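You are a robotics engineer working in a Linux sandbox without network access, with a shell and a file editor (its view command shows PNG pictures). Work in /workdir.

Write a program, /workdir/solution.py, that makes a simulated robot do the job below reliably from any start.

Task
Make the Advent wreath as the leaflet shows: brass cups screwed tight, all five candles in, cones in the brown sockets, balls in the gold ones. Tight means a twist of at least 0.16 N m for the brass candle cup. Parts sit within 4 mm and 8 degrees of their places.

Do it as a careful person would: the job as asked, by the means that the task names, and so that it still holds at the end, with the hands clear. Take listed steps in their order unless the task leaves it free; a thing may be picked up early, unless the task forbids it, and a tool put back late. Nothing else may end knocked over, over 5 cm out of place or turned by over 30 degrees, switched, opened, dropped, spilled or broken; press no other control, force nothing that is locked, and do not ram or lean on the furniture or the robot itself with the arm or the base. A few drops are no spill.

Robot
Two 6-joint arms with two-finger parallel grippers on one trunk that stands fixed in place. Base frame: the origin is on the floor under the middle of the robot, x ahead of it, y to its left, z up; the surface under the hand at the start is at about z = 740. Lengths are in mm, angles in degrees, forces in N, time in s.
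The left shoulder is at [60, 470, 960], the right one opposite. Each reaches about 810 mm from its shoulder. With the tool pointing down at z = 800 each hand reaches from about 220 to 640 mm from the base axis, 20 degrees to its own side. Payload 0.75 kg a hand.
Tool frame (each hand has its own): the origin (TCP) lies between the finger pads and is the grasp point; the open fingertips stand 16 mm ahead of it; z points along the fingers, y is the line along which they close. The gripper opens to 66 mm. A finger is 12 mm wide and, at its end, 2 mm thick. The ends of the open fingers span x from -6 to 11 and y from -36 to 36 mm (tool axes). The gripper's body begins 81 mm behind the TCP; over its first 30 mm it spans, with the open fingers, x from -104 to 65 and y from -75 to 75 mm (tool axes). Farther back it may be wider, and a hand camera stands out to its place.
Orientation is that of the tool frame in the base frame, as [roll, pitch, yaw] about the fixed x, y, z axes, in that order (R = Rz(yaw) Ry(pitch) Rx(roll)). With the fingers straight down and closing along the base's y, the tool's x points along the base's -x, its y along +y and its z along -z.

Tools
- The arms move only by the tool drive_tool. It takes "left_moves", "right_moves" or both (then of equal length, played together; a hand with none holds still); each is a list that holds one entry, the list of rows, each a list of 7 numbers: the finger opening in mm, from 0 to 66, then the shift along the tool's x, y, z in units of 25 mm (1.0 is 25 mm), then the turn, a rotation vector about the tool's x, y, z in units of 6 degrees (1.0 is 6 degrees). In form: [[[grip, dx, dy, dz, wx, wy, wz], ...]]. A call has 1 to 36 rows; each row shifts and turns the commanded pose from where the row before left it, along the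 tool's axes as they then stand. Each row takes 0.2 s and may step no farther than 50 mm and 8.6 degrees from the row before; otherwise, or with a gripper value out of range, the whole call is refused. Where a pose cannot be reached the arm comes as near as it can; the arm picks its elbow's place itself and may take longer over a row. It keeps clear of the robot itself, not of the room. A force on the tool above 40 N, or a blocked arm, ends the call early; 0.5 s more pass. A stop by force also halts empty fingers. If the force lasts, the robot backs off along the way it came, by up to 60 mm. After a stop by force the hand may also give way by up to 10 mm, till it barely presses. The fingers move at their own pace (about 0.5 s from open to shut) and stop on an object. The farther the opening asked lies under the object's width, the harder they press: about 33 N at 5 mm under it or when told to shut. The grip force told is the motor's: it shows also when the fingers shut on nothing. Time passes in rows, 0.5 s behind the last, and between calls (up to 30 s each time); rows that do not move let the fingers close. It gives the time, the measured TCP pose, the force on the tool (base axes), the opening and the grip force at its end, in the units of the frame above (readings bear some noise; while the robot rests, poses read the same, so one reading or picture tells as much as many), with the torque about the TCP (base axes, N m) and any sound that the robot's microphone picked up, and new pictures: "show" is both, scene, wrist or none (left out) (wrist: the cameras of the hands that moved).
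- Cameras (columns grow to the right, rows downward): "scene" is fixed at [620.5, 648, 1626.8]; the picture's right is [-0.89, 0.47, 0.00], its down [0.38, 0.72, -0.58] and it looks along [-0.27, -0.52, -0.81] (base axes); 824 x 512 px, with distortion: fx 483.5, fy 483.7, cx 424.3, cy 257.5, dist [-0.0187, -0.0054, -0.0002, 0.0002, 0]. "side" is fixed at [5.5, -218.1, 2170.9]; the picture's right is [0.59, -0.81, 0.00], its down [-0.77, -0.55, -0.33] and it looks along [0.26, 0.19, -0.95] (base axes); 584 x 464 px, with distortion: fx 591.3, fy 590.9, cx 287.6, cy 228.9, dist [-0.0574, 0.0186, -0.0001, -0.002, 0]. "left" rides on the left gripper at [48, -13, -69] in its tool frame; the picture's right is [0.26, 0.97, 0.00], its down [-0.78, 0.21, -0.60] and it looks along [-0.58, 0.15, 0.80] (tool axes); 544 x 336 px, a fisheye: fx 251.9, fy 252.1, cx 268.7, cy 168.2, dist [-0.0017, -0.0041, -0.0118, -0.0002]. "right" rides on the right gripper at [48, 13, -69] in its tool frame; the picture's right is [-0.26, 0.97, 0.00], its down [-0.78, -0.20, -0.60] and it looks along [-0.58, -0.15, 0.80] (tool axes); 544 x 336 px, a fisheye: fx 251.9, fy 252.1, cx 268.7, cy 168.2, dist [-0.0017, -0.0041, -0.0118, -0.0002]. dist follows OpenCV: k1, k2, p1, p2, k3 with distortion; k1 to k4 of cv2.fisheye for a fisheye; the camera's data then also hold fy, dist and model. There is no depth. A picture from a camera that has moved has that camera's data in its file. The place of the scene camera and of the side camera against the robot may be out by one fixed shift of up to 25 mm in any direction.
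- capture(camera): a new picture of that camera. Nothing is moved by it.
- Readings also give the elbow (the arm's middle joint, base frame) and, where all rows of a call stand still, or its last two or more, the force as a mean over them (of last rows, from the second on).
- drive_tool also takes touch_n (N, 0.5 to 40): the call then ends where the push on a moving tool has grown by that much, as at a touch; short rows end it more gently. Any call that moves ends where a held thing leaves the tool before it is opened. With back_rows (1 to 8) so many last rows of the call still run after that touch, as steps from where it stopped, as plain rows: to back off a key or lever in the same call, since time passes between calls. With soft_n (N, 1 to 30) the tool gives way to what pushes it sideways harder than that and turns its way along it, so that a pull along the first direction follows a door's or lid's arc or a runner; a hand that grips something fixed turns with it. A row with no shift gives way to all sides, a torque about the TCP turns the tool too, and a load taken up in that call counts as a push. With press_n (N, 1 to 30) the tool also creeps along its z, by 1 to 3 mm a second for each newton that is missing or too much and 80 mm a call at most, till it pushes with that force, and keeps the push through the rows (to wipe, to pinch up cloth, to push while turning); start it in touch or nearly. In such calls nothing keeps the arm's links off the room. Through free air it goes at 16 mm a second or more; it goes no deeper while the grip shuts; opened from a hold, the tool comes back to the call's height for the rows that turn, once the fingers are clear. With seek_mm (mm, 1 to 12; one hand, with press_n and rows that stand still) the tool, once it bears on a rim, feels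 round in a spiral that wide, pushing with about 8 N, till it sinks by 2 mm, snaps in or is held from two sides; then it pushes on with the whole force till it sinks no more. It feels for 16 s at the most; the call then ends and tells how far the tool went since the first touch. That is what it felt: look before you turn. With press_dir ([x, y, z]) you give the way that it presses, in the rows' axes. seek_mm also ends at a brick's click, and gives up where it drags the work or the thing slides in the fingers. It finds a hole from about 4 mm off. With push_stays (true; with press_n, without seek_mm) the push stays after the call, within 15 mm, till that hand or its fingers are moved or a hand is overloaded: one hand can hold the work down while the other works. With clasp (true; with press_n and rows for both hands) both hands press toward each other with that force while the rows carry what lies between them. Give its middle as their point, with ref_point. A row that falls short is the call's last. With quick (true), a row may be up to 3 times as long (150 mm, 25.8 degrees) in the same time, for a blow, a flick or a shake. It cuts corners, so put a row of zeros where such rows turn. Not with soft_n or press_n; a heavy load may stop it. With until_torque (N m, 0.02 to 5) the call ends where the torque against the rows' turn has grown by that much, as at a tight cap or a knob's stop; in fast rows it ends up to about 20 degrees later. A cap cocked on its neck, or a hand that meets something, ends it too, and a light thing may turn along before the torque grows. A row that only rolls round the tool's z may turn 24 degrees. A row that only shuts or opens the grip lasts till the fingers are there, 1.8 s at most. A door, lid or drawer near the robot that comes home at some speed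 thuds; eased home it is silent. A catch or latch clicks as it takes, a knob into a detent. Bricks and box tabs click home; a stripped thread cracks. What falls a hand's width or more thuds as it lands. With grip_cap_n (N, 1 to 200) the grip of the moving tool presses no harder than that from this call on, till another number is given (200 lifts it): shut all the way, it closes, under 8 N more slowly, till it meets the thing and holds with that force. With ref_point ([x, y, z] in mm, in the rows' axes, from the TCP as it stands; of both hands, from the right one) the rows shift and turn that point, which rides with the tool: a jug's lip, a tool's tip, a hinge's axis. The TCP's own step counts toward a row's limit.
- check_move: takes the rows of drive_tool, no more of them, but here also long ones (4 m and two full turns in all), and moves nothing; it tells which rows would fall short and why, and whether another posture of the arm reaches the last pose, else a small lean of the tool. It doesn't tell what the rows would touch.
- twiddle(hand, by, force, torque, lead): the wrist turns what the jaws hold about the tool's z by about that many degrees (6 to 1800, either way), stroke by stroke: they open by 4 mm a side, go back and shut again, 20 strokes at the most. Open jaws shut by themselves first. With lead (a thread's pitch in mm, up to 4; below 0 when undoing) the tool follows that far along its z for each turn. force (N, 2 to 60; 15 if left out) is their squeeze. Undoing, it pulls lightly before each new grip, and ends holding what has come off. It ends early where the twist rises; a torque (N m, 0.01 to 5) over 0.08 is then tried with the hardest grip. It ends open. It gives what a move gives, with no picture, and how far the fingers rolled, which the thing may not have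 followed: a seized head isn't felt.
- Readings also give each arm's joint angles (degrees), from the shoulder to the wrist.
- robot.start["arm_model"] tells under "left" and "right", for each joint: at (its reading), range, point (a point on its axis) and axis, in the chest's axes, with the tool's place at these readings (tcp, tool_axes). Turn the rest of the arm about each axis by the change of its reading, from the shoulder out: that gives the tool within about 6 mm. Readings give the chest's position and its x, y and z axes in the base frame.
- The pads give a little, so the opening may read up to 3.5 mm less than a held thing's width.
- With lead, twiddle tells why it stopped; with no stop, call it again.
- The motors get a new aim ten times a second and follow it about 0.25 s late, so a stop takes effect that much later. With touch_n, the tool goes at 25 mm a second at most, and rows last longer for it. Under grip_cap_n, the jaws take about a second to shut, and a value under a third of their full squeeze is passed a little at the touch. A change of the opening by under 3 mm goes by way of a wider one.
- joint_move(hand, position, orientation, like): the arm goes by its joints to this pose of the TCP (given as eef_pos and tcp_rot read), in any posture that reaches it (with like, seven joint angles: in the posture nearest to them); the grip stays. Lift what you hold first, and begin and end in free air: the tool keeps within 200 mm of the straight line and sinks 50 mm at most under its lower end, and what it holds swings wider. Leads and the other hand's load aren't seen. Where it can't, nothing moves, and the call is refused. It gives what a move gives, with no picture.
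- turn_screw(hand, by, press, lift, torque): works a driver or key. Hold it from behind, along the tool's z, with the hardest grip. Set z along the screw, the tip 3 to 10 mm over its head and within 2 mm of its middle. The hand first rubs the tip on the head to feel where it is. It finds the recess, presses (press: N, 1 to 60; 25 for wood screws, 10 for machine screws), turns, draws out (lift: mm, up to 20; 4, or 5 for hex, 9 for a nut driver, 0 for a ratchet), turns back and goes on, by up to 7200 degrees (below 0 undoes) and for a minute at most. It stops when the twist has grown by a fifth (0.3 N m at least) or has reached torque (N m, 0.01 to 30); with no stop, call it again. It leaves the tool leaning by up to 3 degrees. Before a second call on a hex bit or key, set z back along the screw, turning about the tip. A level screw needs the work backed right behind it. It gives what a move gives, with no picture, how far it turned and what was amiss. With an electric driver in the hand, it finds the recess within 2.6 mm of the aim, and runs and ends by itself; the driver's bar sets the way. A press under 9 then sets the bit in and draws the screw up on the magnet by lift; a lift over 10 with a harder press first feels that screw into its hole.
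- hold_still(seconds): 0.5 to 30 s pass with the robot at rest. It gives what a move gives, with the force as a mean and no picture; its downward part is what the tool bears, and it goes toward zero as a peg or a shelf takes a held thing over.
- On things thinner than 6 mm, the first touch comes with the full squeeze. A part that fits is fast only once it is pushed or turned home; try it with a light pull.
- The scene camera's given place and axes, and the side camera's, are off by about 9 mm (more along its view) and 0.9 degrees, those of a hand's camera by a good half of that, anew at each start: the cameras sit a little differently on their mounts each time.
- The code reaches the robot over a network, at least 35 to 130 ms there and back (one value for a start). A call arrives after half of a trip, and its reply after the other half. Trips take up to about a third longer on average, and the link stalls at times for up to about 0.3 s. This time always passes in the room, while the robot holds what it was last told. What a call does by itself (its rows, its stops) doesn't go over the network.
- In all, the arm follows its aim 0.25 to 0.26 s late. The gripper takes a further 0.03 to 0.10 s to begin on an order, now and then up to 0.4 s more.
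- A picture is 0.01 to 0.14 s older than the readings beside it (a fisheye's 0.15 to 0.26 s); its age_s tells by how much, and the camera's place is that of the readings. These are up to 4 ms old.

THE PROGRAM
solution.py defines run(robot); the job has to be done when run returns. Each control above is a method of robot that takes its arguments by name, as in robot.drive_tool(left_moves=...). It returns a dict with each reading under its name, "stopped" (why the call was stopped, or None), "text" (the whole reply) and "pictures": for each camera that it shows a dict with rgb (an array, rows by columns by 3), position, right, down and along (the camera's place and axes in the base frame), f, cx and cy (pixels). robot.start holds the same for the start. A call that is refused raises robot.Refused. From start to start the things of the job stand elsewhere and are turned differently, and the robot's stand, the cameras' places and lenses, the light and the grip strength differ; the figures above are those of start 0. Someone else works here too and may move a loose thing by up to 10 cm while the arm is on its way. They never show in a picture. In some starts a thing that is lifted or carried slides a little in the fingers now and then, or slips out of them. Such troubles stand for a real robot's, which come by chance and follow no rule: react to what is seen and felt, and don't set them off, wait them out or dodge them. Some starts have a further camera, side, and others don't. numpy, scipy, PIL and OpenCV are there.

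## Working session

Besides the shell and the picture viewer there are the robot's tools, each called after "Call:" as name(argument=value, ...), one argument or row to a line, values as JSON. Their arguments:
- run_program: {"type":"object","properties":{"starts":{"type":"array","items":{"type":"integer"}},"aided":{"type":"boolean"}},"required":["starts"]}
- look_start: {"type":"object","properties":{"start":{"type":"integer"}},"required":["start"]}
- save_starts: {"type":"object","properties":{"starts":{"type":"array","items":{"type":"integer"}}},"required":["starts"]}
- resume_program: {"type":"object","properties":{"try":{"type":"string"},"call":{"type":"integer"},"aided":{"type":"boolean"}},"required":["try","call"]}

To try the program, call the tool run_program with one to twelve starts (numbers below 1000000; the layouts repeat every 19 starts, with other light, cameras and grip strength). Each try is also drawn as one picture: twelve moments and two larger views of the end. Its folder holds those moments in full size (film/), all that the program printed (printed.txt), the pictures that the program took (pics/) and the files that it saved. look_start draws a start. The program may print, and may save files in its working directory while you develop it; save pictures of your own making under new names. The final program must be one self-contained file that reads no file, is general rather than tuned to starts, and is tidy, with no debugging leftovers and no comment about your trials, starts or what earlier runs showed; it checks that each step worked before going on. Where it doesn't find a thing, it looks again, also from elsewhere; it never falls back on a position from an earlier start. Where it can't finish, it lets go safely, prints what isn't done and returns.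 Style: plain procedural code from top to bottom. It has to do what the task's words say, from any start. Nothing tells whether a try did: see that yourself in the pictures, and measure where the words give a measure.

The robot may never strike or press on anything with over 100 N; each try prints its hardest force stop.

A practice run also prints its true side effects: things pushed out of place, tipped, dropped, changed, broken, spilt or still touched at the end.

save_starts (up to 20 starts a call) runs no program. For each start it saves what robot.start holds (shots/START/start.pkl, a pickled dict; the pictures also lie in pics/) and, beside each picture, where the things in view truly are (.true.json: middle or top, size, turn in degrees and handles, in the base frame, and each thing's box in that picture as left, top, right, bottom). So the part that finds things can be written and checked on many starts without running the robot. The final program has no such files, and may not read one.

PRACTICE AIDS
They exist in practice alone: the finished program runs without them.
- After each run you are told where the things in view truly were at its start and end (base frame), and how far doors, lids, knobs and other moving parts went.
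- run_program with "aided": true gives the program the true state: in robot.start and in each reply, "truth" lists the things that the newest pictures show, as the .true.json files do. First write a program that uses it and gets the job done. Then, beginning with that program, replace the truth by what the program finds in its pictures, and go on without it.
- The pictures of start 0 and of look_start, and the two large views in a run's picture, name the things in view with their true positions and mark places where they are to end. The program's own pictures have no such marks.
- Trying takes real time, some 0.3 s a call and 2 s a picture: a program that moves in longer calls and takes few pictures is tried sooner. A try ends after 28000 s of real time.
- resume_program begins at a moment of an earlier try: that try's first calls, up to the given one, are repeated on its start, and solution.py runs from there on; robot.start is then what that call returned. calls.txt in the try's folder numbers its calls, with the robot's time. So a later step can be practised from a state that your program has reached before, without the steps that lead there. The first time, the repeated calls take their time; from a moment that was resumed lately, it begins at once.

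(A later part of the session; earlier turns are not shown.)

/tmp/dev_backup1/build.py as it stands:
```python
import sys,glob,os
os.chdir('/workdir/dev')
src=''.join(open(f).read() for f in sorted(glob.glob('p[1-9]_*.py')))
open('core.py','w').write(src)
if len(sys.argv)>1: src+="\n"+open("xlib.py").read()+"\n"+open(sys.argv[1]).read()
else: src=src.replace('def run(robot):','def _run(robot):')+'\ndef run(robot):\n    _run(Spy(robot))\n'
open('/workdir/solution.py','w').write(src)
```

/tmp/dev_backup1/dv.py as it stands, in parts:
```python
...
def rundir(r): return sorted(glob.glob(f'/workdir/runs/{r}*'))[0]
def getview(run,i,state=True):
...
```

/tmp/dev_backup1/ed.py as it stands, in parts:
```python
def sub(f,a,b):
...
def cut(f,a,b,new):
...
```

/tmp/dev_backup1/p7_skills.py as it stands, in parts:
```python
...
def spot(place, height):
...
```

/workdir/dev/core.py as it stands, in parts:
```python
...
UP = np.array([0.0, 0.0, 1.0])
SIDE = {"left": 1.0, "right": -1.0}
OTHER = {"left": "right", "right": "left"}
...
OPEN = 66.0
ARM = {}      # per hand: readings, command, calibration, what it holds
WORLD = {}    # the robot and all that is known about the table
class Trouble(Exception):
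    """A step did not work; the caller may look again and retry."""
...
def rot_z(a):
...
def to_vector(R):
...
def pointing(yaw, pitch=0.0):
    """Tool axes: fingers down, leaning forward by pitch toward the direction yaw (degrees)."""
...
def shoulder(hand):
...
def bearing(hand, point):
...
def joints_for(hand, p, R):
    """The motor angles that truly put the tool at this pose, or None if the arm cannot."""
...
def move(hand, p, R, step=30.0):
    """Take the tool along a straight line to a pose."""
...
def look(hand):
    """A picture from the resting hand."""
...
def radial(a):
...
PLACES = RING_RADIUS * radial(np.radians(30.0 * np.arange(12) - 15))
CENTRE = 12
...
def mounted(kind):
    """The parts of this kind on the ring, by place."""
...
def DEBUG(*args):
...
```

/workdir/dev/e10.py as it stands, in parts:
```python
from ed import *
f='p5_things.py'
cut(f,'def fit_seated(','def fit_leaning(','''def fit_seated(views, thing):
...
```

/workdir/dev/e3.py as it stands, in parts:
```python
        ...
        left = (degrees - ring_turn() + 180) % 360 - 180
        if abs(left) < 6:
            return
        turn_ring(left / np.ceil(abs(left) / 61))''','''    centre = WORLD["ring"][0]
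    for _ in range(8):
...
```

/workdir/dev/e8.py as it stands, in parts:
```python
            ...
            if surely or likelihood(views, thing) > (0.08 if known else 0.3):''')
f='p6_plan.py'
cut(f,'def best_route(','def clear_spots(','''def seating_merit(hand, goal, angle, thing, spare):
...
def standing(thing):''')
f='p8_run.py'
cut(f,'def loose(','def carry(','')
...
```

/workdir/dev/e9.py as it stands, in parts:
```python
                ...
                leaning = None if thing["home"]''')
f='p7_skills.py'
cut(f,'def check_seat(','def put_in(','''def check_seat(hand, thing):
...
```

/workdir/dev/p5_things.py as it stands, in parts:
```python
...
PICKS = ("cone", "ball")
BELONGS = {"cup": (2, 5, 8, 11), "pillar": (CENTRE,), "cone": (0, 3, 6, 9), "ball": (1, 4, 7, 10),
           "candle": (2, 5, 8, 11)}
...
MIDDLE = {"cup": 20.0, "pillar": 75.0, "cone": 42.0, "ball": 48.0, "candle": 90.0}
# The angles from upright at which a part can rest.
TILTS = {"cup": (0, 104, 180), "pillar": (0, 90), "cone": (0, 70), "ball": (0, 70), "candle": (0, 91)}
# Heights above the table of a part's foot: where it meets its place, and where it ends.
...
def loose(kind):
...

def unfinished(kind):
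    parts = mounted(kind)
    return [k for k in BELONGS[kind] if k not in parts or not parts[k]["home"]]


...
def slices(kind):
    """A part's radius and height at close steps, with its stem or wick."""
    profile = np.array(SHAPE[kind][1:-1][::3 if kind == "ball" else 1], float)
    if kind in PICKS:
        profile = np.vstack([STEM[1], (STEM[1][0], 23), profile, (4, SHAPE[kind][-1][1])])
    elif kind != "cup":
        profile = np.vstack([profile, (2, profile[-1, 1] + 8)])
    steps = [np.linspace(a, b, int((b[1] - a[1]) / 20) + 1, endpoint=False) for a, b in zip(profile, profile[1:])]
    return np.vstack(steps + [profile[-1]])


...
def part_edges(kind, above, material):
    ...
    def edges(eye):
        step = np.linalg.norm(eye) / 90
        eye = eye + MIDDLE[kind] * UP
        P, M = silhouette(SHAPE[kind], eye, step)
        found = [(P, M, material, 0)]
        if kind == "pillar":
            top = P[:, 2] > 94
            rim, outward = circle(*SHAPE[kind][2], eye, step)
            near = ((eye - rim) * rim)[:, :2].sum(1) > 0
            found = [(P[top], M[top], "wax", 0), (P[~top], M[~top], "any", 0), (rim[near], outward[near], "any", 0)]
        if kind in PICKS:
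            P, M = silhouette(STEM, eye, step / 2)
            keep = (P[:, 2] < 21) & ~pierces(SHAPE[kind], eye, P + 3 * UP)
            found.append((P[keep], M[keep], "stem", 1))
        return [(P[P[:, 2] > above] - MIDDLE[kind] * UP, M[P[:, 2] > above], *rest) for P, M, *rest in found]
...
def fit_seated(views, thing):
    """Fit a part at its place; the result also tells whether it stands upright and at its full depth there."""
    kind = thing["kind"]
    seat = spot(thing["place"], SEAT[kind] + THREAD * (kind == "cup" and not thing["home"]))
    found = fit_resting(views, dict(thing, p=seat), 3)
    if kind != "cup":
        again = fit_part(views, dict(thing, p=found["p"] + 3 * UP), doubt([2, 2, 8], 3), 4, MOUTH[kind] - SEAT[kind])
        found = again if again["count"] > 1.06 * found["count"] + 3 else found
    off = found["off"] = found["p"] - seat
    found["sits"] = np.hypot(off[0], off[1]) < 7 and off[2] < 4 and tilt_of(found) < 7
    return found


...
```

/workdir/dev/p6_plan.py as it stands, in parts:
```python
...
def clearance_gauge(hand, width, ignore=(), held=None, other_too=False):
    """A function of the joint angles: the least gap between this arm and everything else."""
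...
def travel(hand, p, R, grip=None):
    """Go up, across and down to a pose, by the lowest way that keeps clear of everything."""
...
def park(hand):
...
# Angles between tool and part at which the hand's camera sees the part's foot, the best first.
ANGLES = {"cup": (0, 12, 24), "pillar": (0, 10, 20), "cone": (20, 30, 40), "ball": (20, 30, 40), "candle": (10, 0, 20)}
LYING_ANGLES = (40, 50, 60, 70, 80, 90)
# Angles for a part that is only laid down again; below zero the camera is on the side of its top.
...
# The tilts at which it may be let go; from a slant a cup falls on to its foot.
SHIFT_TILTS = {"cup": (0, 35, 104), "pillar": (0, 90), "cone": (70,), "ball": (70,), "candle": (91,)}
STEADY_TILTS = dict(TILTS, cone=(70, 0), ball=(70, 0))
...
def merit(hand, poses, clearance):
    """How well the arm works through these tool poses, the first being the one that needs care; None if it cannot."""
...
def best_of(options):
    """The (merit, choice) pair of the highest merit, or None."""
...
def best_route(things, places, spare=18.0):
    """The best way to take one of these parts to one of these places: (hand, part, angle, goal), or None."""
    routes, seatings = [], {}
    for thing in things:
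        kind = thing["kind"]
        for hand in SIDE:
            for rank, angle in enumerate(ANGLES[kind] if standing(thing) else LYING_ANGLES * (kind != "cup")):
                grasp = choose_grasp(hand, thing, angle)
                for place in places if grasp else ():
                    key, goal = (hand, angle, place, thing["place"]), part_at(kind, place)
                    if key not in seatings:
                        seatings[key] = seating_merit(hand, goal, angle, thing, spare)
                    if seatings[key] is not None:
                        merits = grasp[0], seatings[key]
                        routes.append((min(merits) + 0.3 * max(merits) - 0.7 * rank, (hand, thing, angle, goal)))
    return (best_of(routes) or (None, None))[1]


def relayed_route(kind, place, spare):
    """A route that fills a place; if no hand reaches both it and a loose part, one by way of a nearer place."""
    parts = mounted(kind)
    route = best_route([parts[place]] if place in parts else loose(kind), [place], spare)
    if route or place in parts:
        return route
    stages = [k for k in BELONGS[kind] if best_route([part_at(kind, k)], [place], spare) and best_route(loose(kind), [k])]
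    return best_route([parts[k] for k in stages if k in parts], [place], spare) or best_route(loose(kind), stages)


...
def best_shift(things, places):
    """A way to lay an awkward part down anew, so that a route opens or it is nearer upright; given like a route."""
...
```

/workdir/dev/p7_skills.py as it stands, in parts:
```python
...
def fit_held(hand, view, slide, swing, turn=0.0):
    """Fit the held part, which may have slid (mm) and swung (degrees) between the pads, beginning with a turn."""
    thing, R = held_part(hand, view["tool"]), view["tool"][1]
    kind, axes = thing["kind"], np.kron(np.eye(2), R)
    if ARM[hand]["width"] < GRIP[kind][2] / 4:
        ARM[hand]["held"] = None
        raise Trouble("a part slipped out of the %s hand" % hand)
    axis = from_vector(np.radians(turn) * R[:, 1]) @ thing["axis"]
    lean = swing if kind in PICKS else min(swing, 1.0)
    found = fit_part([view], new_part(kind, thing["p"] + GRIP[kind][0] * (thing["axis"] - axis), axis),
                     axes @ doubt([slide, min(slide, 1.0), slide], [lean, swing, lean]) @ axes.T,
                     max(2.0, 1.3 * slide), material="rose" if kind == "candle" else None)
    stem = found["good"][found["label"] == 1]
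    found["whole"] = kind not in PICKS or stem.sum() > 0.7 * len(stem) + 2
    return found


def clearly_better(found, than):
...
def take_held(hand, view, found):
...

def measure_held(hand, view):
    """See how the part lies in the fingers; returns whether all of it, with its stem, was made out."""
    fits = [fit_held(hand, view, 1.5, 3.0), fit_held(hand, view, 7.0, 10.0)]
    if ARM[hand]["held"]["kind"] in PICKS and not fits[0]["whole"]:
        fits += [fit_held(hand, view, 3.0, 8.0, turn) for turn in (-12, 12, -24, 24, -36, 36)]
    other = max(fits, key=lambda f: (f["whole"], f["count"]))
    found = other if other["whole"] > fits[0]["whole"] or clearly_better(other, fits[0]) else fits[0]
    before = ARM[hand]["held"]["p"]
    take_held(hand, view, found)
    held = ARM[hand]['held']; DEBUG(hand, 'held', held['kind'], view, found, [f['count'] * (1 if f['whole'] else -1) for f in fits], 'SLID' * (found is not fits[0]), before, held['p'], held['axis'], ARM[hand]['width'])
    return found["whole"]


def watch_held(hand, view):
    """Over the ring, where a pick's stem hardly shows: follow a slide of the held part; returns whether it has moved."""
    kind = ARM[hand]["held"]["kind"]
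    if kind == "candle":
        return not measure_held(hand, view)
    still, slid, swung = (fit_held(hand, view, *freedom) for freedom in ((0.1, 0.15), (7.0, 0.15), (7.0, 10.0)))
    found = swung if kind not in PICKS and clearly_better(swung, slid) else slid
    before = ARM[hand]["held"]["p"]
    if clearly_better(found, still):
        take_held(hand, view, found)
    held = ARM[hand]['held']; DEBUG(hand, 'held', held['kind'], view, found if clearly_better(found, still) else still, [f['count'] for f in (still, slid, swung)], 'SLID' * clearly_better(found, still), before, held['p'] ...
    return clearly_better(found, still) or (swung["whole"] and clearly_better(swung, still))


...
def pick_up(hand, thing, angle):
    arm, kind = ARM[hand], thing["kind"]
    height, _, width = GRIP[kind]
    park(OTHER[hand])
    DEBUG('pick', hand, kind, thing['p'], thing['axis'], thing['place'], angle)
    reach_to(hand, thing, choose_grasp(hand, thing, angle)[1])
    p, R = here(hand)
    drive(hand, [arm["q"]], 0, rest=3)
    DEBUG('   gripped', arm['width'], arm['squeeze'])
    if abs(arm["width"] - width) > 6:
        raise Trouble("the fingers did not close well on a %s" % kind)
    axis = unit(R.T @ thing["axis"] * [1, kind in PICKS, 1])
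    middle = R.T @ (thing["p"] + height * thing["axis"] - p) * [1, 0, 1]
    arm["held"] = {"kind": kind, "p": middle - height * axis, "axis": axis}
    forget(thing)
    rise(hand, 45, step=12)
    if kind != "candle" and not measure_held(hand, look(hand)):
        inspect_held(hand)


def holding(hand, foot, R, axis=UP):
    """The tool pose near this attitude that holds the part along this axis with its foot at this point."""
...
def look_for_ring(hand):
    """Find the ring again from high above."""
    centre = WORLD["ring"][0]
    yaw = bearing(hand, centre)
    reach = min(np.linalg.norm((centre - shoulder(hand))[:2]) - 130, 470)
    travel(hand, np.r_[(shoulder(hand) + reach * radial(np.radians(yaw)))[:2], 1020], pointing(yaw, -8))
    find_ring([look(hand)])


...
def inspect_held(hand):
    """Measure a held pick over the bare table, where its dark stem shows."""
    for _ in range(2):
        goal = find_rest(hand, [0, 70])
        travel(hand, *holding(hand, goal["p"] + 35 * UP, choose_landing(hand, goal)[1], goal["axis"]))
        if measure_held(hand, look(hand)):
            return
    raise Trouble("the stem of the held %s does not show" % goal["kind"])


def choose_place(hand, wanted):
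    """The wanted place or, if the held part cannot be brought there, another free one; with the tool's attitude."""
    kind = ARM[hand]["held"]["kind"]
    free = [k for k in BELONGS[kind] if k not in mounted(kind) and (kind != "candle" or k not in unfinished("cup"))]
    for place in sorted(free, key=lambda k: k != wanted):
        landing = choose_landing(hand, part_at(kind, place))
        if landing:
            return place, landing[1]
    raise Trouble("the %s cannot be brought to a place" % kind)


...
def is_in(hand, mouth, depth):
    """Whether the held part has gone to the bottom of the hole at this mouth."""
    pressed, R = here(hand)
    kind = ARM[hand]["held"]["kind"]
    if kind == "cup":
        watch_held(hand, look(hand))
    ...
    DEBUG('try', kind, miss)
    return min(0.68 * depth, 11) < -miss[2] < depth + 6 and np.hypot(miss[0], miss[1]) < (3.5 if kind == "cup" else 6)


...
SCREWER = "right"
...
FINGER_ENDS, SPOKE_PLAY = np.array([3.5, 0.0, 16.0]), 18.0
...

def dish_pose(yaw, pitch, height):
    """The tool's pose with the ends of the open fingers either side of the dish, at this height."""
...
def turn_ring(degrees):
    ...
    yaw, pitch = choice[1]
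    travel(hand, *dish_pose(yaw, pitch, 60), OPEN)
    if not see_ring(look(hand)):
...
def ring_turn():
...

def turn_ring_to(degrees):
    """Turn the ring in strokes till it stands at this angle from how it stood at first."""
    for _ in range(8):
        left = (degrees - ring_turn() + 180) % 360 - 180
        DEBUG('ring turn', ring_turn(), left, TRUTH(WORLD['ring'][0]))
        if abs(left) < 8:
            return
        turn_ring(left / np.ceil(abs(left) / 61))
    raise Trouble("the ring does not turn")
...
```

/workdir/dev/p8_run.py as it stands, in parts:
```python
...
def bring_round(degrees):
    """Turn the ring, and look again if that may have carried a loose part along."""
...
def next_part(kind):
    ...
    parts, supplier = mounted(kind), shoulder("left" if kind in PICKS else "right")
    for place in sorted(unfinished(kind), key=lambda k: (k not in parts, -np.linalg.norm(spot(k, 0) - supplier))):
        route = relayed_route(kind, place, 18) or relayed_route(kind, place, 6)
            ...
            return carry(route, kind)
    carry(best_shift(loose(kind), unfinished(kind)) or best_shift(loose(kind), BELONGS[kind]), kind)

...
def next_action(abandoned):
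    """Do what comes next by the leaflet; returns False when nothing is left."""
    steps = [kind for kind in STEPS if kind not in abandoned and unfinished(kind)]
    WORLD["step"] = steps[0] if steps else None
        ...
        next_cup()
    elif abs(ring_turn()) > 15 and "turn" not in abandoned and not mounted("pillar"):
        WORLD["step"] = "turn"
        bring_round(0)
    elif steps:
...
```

View /workdir/v/m1.png

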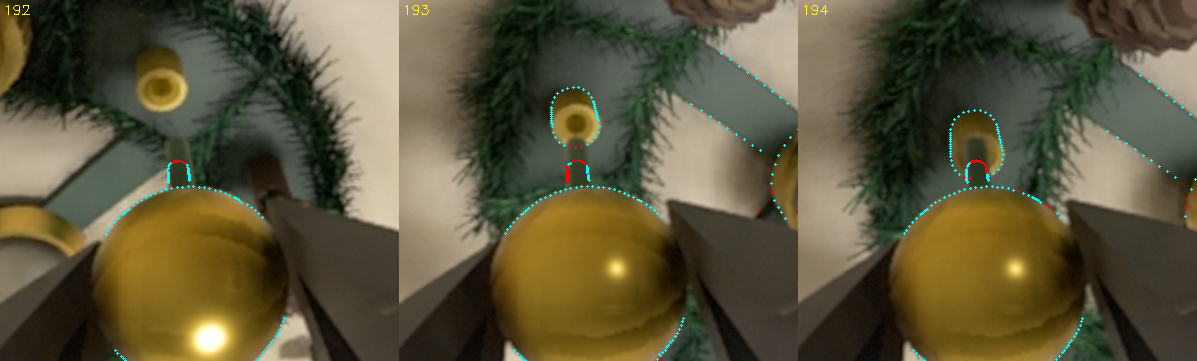

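```bash
cd /workdir/dev; cat > e11.py <<'E'
from ed import *
f='p5_things.py'
sub(f,'''            found.append((P[keep], M[keep], "stem", 1))''','''            end = P[:, 2] < 0.1
            found += [(P[keep & ~end], M[keep & ~end], "stem", 1), (P[keep & end], M[keep & end], "stem", 2)]''')
sub(f,'''    if kind != "cup":
        again''','''    if kind in ("pillar", *PICKS):
        again''')
sub(f,'''    off = found["off"] = found["p"] - seat
''','''    off = found["off"] = found["p"] + MIDDLE[kind] * (found["axis"] - UP) - seat
''')
sub(f,'''def unfinished(kind):''','''def usable(kind):
    """The places that can take a part of this kind."""
    return [k for k in BELONGS[kind] if kind != "candle" or k not in unfinished("cup")]


def unfinished(kind):''')
f='p6_plan.py'
sub(f,'LYING_ANGLES * (kind != "cup")','LYING_ANGLES * (kind in PICKS)')
sub(f,'LYING_ANGLES = (40, 50, 60, 70, 80, 90)','LYING_ANGLES = (40, 50, 60, 30)')
sub(f,'"candle": (10, 0, 20)}','"candle": (10, 0, 20, 25)}')
sub(f,'"candle": (91,)}','"candle": (0, 91)}')
sub(f,'stages = [k for k in BELONGS[kind] if','stages = [k for k in usable(kind) if')
f='p7_skills.py'
sub(f,'''    stem = found["good"][found["label"] == 1]
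    found["whole"] = kind not in PICKS or stem.sum() > 0.7 * len(stem) + 2
''','''    sides, end = (found["good"][found["label"] == label] for label in (1, 2))
    found["whole"] = kind not in PICKS or (sides.sum() > 0.6 * len(sides) + 1 and end.sum() > 0.5 * len(end) + 1)
''')
cut(f,'def measure_held(','def watch_held(','''def measure_held(hand, view, over_table=False):
    """See how the part lies in the fingers; returns whether all of it, with its stem, was made out."""
    pick, fits = ARM[hand]["held"]["kind"] in PICKS, [fit_held(hand, view, 1.5, 3.0)]
    if over_table or not pick:
        fits.append(fit_held(hand, view, 7.0, 10.0))
    if over_table and not fits[0]["whole"]:
        fits += [fit_held(hand, view, 3.0, 8.0, turn) for turn in (-12, 12, -24, 24, -36, 36)]
    other = max(fits, key=lambda f: (f["whole"], f["count"]))
    found = other if other["whole"] > fits[0]["whole"] or clearly_better(other, fits[0]) else fits[0]
    before = ARM[hand]["held"]["p"]
    if found["whole"]:
        take_held(hand, view, found)
    held = ARM[hand]['held']; DEBUG(hand, 'held', held['kind'], view, found, [f['count'] * (1 if f['whole'] else -1) for f in fits], 'SLID' * (found is not fits[0]), before, held['p'], held['axis'], ARM[hand]['width'])
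    return found["whole"]


''')
sub(f,'''        if measure_held(hand, look(hand)):
            return
''','''        if measure_held(hand, look(hand), over_table=True):
            return
''')
sub(f,'''    measure_held(hand, look(hand))
    move(hand, *holding(hand, goal["p"] + 8''','''    measure_held(hand, look(hand), over_table=True)
    move(hand, *holding(hand, goal["p"] + 8''')
sub(f,'< -miss[2] < depth + 6','< -miss[2] < depth + 4')
sub(f,'''    free = [k for k in BELONGS[kind] if k not in mounted(kind) and (kind != "candle" or k not in unfinished("cup"))]
    for place in sorted(free, key=lambda k: k != wanted):''','''    for place in sorted(set(usable(kind)) - set(mounted(kind)), key=lambda k: k != wanted):''')
sub(f,'''[:2], 1020], pointing(yaw, -8))''','''[:2], 1040], pointing(yaw, 15))''')
cut(f,'def dish_pose(','    travel(hand, *dish_pose(yaw, pitch, 60)','''def dish_pose(yaw, pitch, height, spare=0.0):
    """The tool's pose with the ends of the open fingers either side of the dish, at this height."""
    R, ends = pointing(yaw, pitch), spot(CENTRE, height + 5.5 * np.sin(np.radians(pitch)))
    return ends + spare * radial(np.radians(bearing(SCREWER, ends))) - R @ FINGER_ENDS, R


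def choose_stroke(degrees):
    """How to turn the ring by all or some of this angle: the tool's first yaw, its pitch and the angle."""
    clearance, options = clearance_gauge(SCREWER, OPEN), []
    for stroke in degrees * np.array([1, 0.6, 0.3]):
        sweep = stroke + SPOKE_PLAY * np.sign(stroke)
        for yaw in np.degrees(to_vector(WORLD["ring"][1])[2]) + np.arange(45, 360, 90):
            for pitch in range(0, 25, 4):
                poses = [dish_pose(yaw + s * sweep, pitch, z) for s, z in ((1, 40), (0.5, 40), (0, 40), (0, 60))]
                worth = merit(SCREWER, poses, clearance)
                if worth is not None and all(joints_for(SCREWER, *dish_pose(yaw + s * sweep, pitch, 60, 8)) is not None
                                             for s in (0, 1)):
                    options.append((worth - pitch / 4 + 8 * stroke / degrees, (yaw, pitch, stroke)))
    if not options:
        raise Trouble("the ring cannot be reached to turn it")
    return best_of(options)[1]


def turn_ring(degrees):
    """Put the open fingers down between the spokes and turn the ring anticlockwise by one stroke."""
    hand, arm = SCREWER, ARM[SCREWER]
    park(OTHER[hand])
    yaw, pitch, degrees = choose_stroke(degrees)
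    sweep = degrees + SPOKE_PLAY * np.sign(degrees)
''')
sub(f,'''    for _ in range(8):
        left = (degrees''','''    for _ in range(10):
        left = (degrees''')
sub(f,'''        if abs(left) < 8:
            return
        turn_ring(left / np.ceil(abs(left) / 61))''','''        if abs(left) < 6:
            return
        turn_ring(left / np.ceil(abs(left) / 64))''')
sub(f,'def turn_ring_to(','''def handy_turn():
    """The angle, close to how the ring stood at first, at which the farthest cup is nearest to a hand."""
    def farthest(degrees):
        cups = WORLD["ring"][0] + PLACES[2::3] @ (rot_z(np.radians(degrees)) @ WORLD["ring at first"]).T
        return max(600, cdist(cups[:, :2], [shoulder(hand)[:2] for hand in SIDE]).min(1).max()) + 0.3 * abs(degrees)
    return min(range(-14, 15, 2), key=farthest)


def turn_ring_to(''')
f='p8_run.py'
sub(f,'''    elif abs(ring_turn()) > 15 and''','''    elif abs(ring_turn()) > 22 and''')
sub(f,'bring_round(0)','bring_round(handy_turn())')
sub(f,'''    for place in sorted(unfinished(kind), key=lambda k: (k not in parts, -np.linalg.norm(spot(k, 0) - supplier))):''',
'''    places = [k for k in unfinished(kind) if k in usable(kind)]
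    for place in sorted(places, key=lambda k: (k not in parts, -np.linalg.norm(spot(k, 0) - supplier))):''')
sub(f,'''best_shift(loose(kind), unfinished(kind)) or best_shift(loose(kind), BELONGS[kind])''','''best_shift(loose(kind), places) or best_shift(loose(kind), usable(kind))''')
sub(f,'''if kind not in abandoned and unfinished(kind)]''','''if kind not in abandoned and set(unfinished(kind)) & set(usable(kind))]''')
E
python3 e11.py; python3 build.py; python3 pl.py 018 | grep ^S; cat > k12.py <<'E'
from dv import *
import re
core.DEBUG=lambda *a:None
n=[0,0]; bad=[]
for run in sys.argv[1:]:
  prev=''
  for l in open(rundir(run)+'/debug.txt'):
    m=re.search(r'#(\d+) (left|right) held (cone|ball)',l)
    if m and 'gripped' in prev:
        v=getview(run,int(m[1])); h=v['hand']; ARM[h]['width']=v['width']; f=fit_held(h,v,1.5,3)
        n[int(f['whole'])]+=1
        if not f['whole']: bad.append((run[-2:],m[1],[int(f['good'][f['label']==k].sum()) for k in (1,2)],[int((f['label']==k).sum()) for k in (1,2)]))
    if 'follow' not in l: prev=l
print(n,bad)
v=getview('018_start7',60); t=__import__('time').time(); print(choose_stroke(-52),choose_stroke(52),handy_turn(),__import__('time').time()-t)
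v=getview('018_start17',60); print(choose_stroke(-52),choose_stroke(52),handy_turn())
E
python3 k12.py 018_start{5,8,13,15,16,17,18} 017_start{9,10,11,12,14}
```

```text
unused ['SOUNDS', '_time', 'slices']
Sball 85 min [14.    0.12 -3.96 -3.53 -2.44  0.  ] med [86.    0.82  0.26 -0.1  -0.26  0.07] max [130.     0.92   4.24   4.4    1.87   0.41]
Scandle 60 min [163.     0.79  -3.28  -1.23  -1.38   0.04] med [233.5    0.95  -0.2    0.08   0.34   0.28] max [301.     0.98   2.27   1.34   2.2    2.16]
Scone 92 min [60.    0.58 -2.53 -2.67 -0.76  0.09] med [85.5   0.77  0.49  0.23  1.08  0.74] max [120.     0.94   4.24   2.75   5.13   1.94]
Scup 93 min [52.    0.57 -0.52 -1.5  -1.2   0.22] med [78.    0.79  0.85  0.29  0.69  1.67] max [122.     0.97   3.01   1.85   1.98   3.49]
Spillar 23 min [166.     0.78  -1.69  -0.54  -1.83   0.12] med [211.     0.89   0.23   0.28   0.26   0.44] max [248.     0.95   3.26   1.12   1.61   1.79]
[12, 113] [('t5', '132', [25, 9], [54, 16]), ('t8', '105', [45, 6], [46, 16]), ('15', '137', [58, 8], [58, 18]), ('17', '137', [25, 15], [64, 18]), ('17', '150', [87, 10], [88, 18]), ('18', '129', [23, 11], [70, 14]), ('18', '142', [22, 0], [74, 14]), ('11', '103', [39, 7], [40, 16]), ('11', '146', [14, 4], [42, 16]), ('11', '191', [10, 3], [38, 16]), ('11', '236', [16, 3], [38, 16]), ('14', '129', [66, 3], [72, 16])]
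(np.float64(41.15731115270601), 16, np.float64(-31.2)) (np.float64(41.15731115270601), 16, np.float64(52.0)) 2 0.25104475021362305
(np.float64(132.96587386512476), 0, np.float64(-52.0)) (np.float64(312.96587386512476), 0, np.float64(52.0)) 14
```

```bash
cd /workdir/dev && python3 build.py && wc -l p*.py ../solution.py && cat steps.txt; ls ../runs | tail -20
```

```text
unused ['slices', '_time', 'SOUNDS']
   115 p1_base.py
   184 p2_motion.py
   226 p3_vision.py
   197 p4_ring.py
   458 p5_things.py
   295 p6_plan.py
   457 p7_skills.py
   122 p8_run.py
    59 p9_debug.py
    11 pl.py
  2116 ../solution.py
  4240 total
{}
016_start4
016_start5
016_start6
016_start7
017_start10
017_start11
017_start12
017_start13
017_start14
017_start15
017_start8
017_start9
018_start13
018_start15
018_start16
018_start17
018_start18
018_start5
018_start7
018_start8
```

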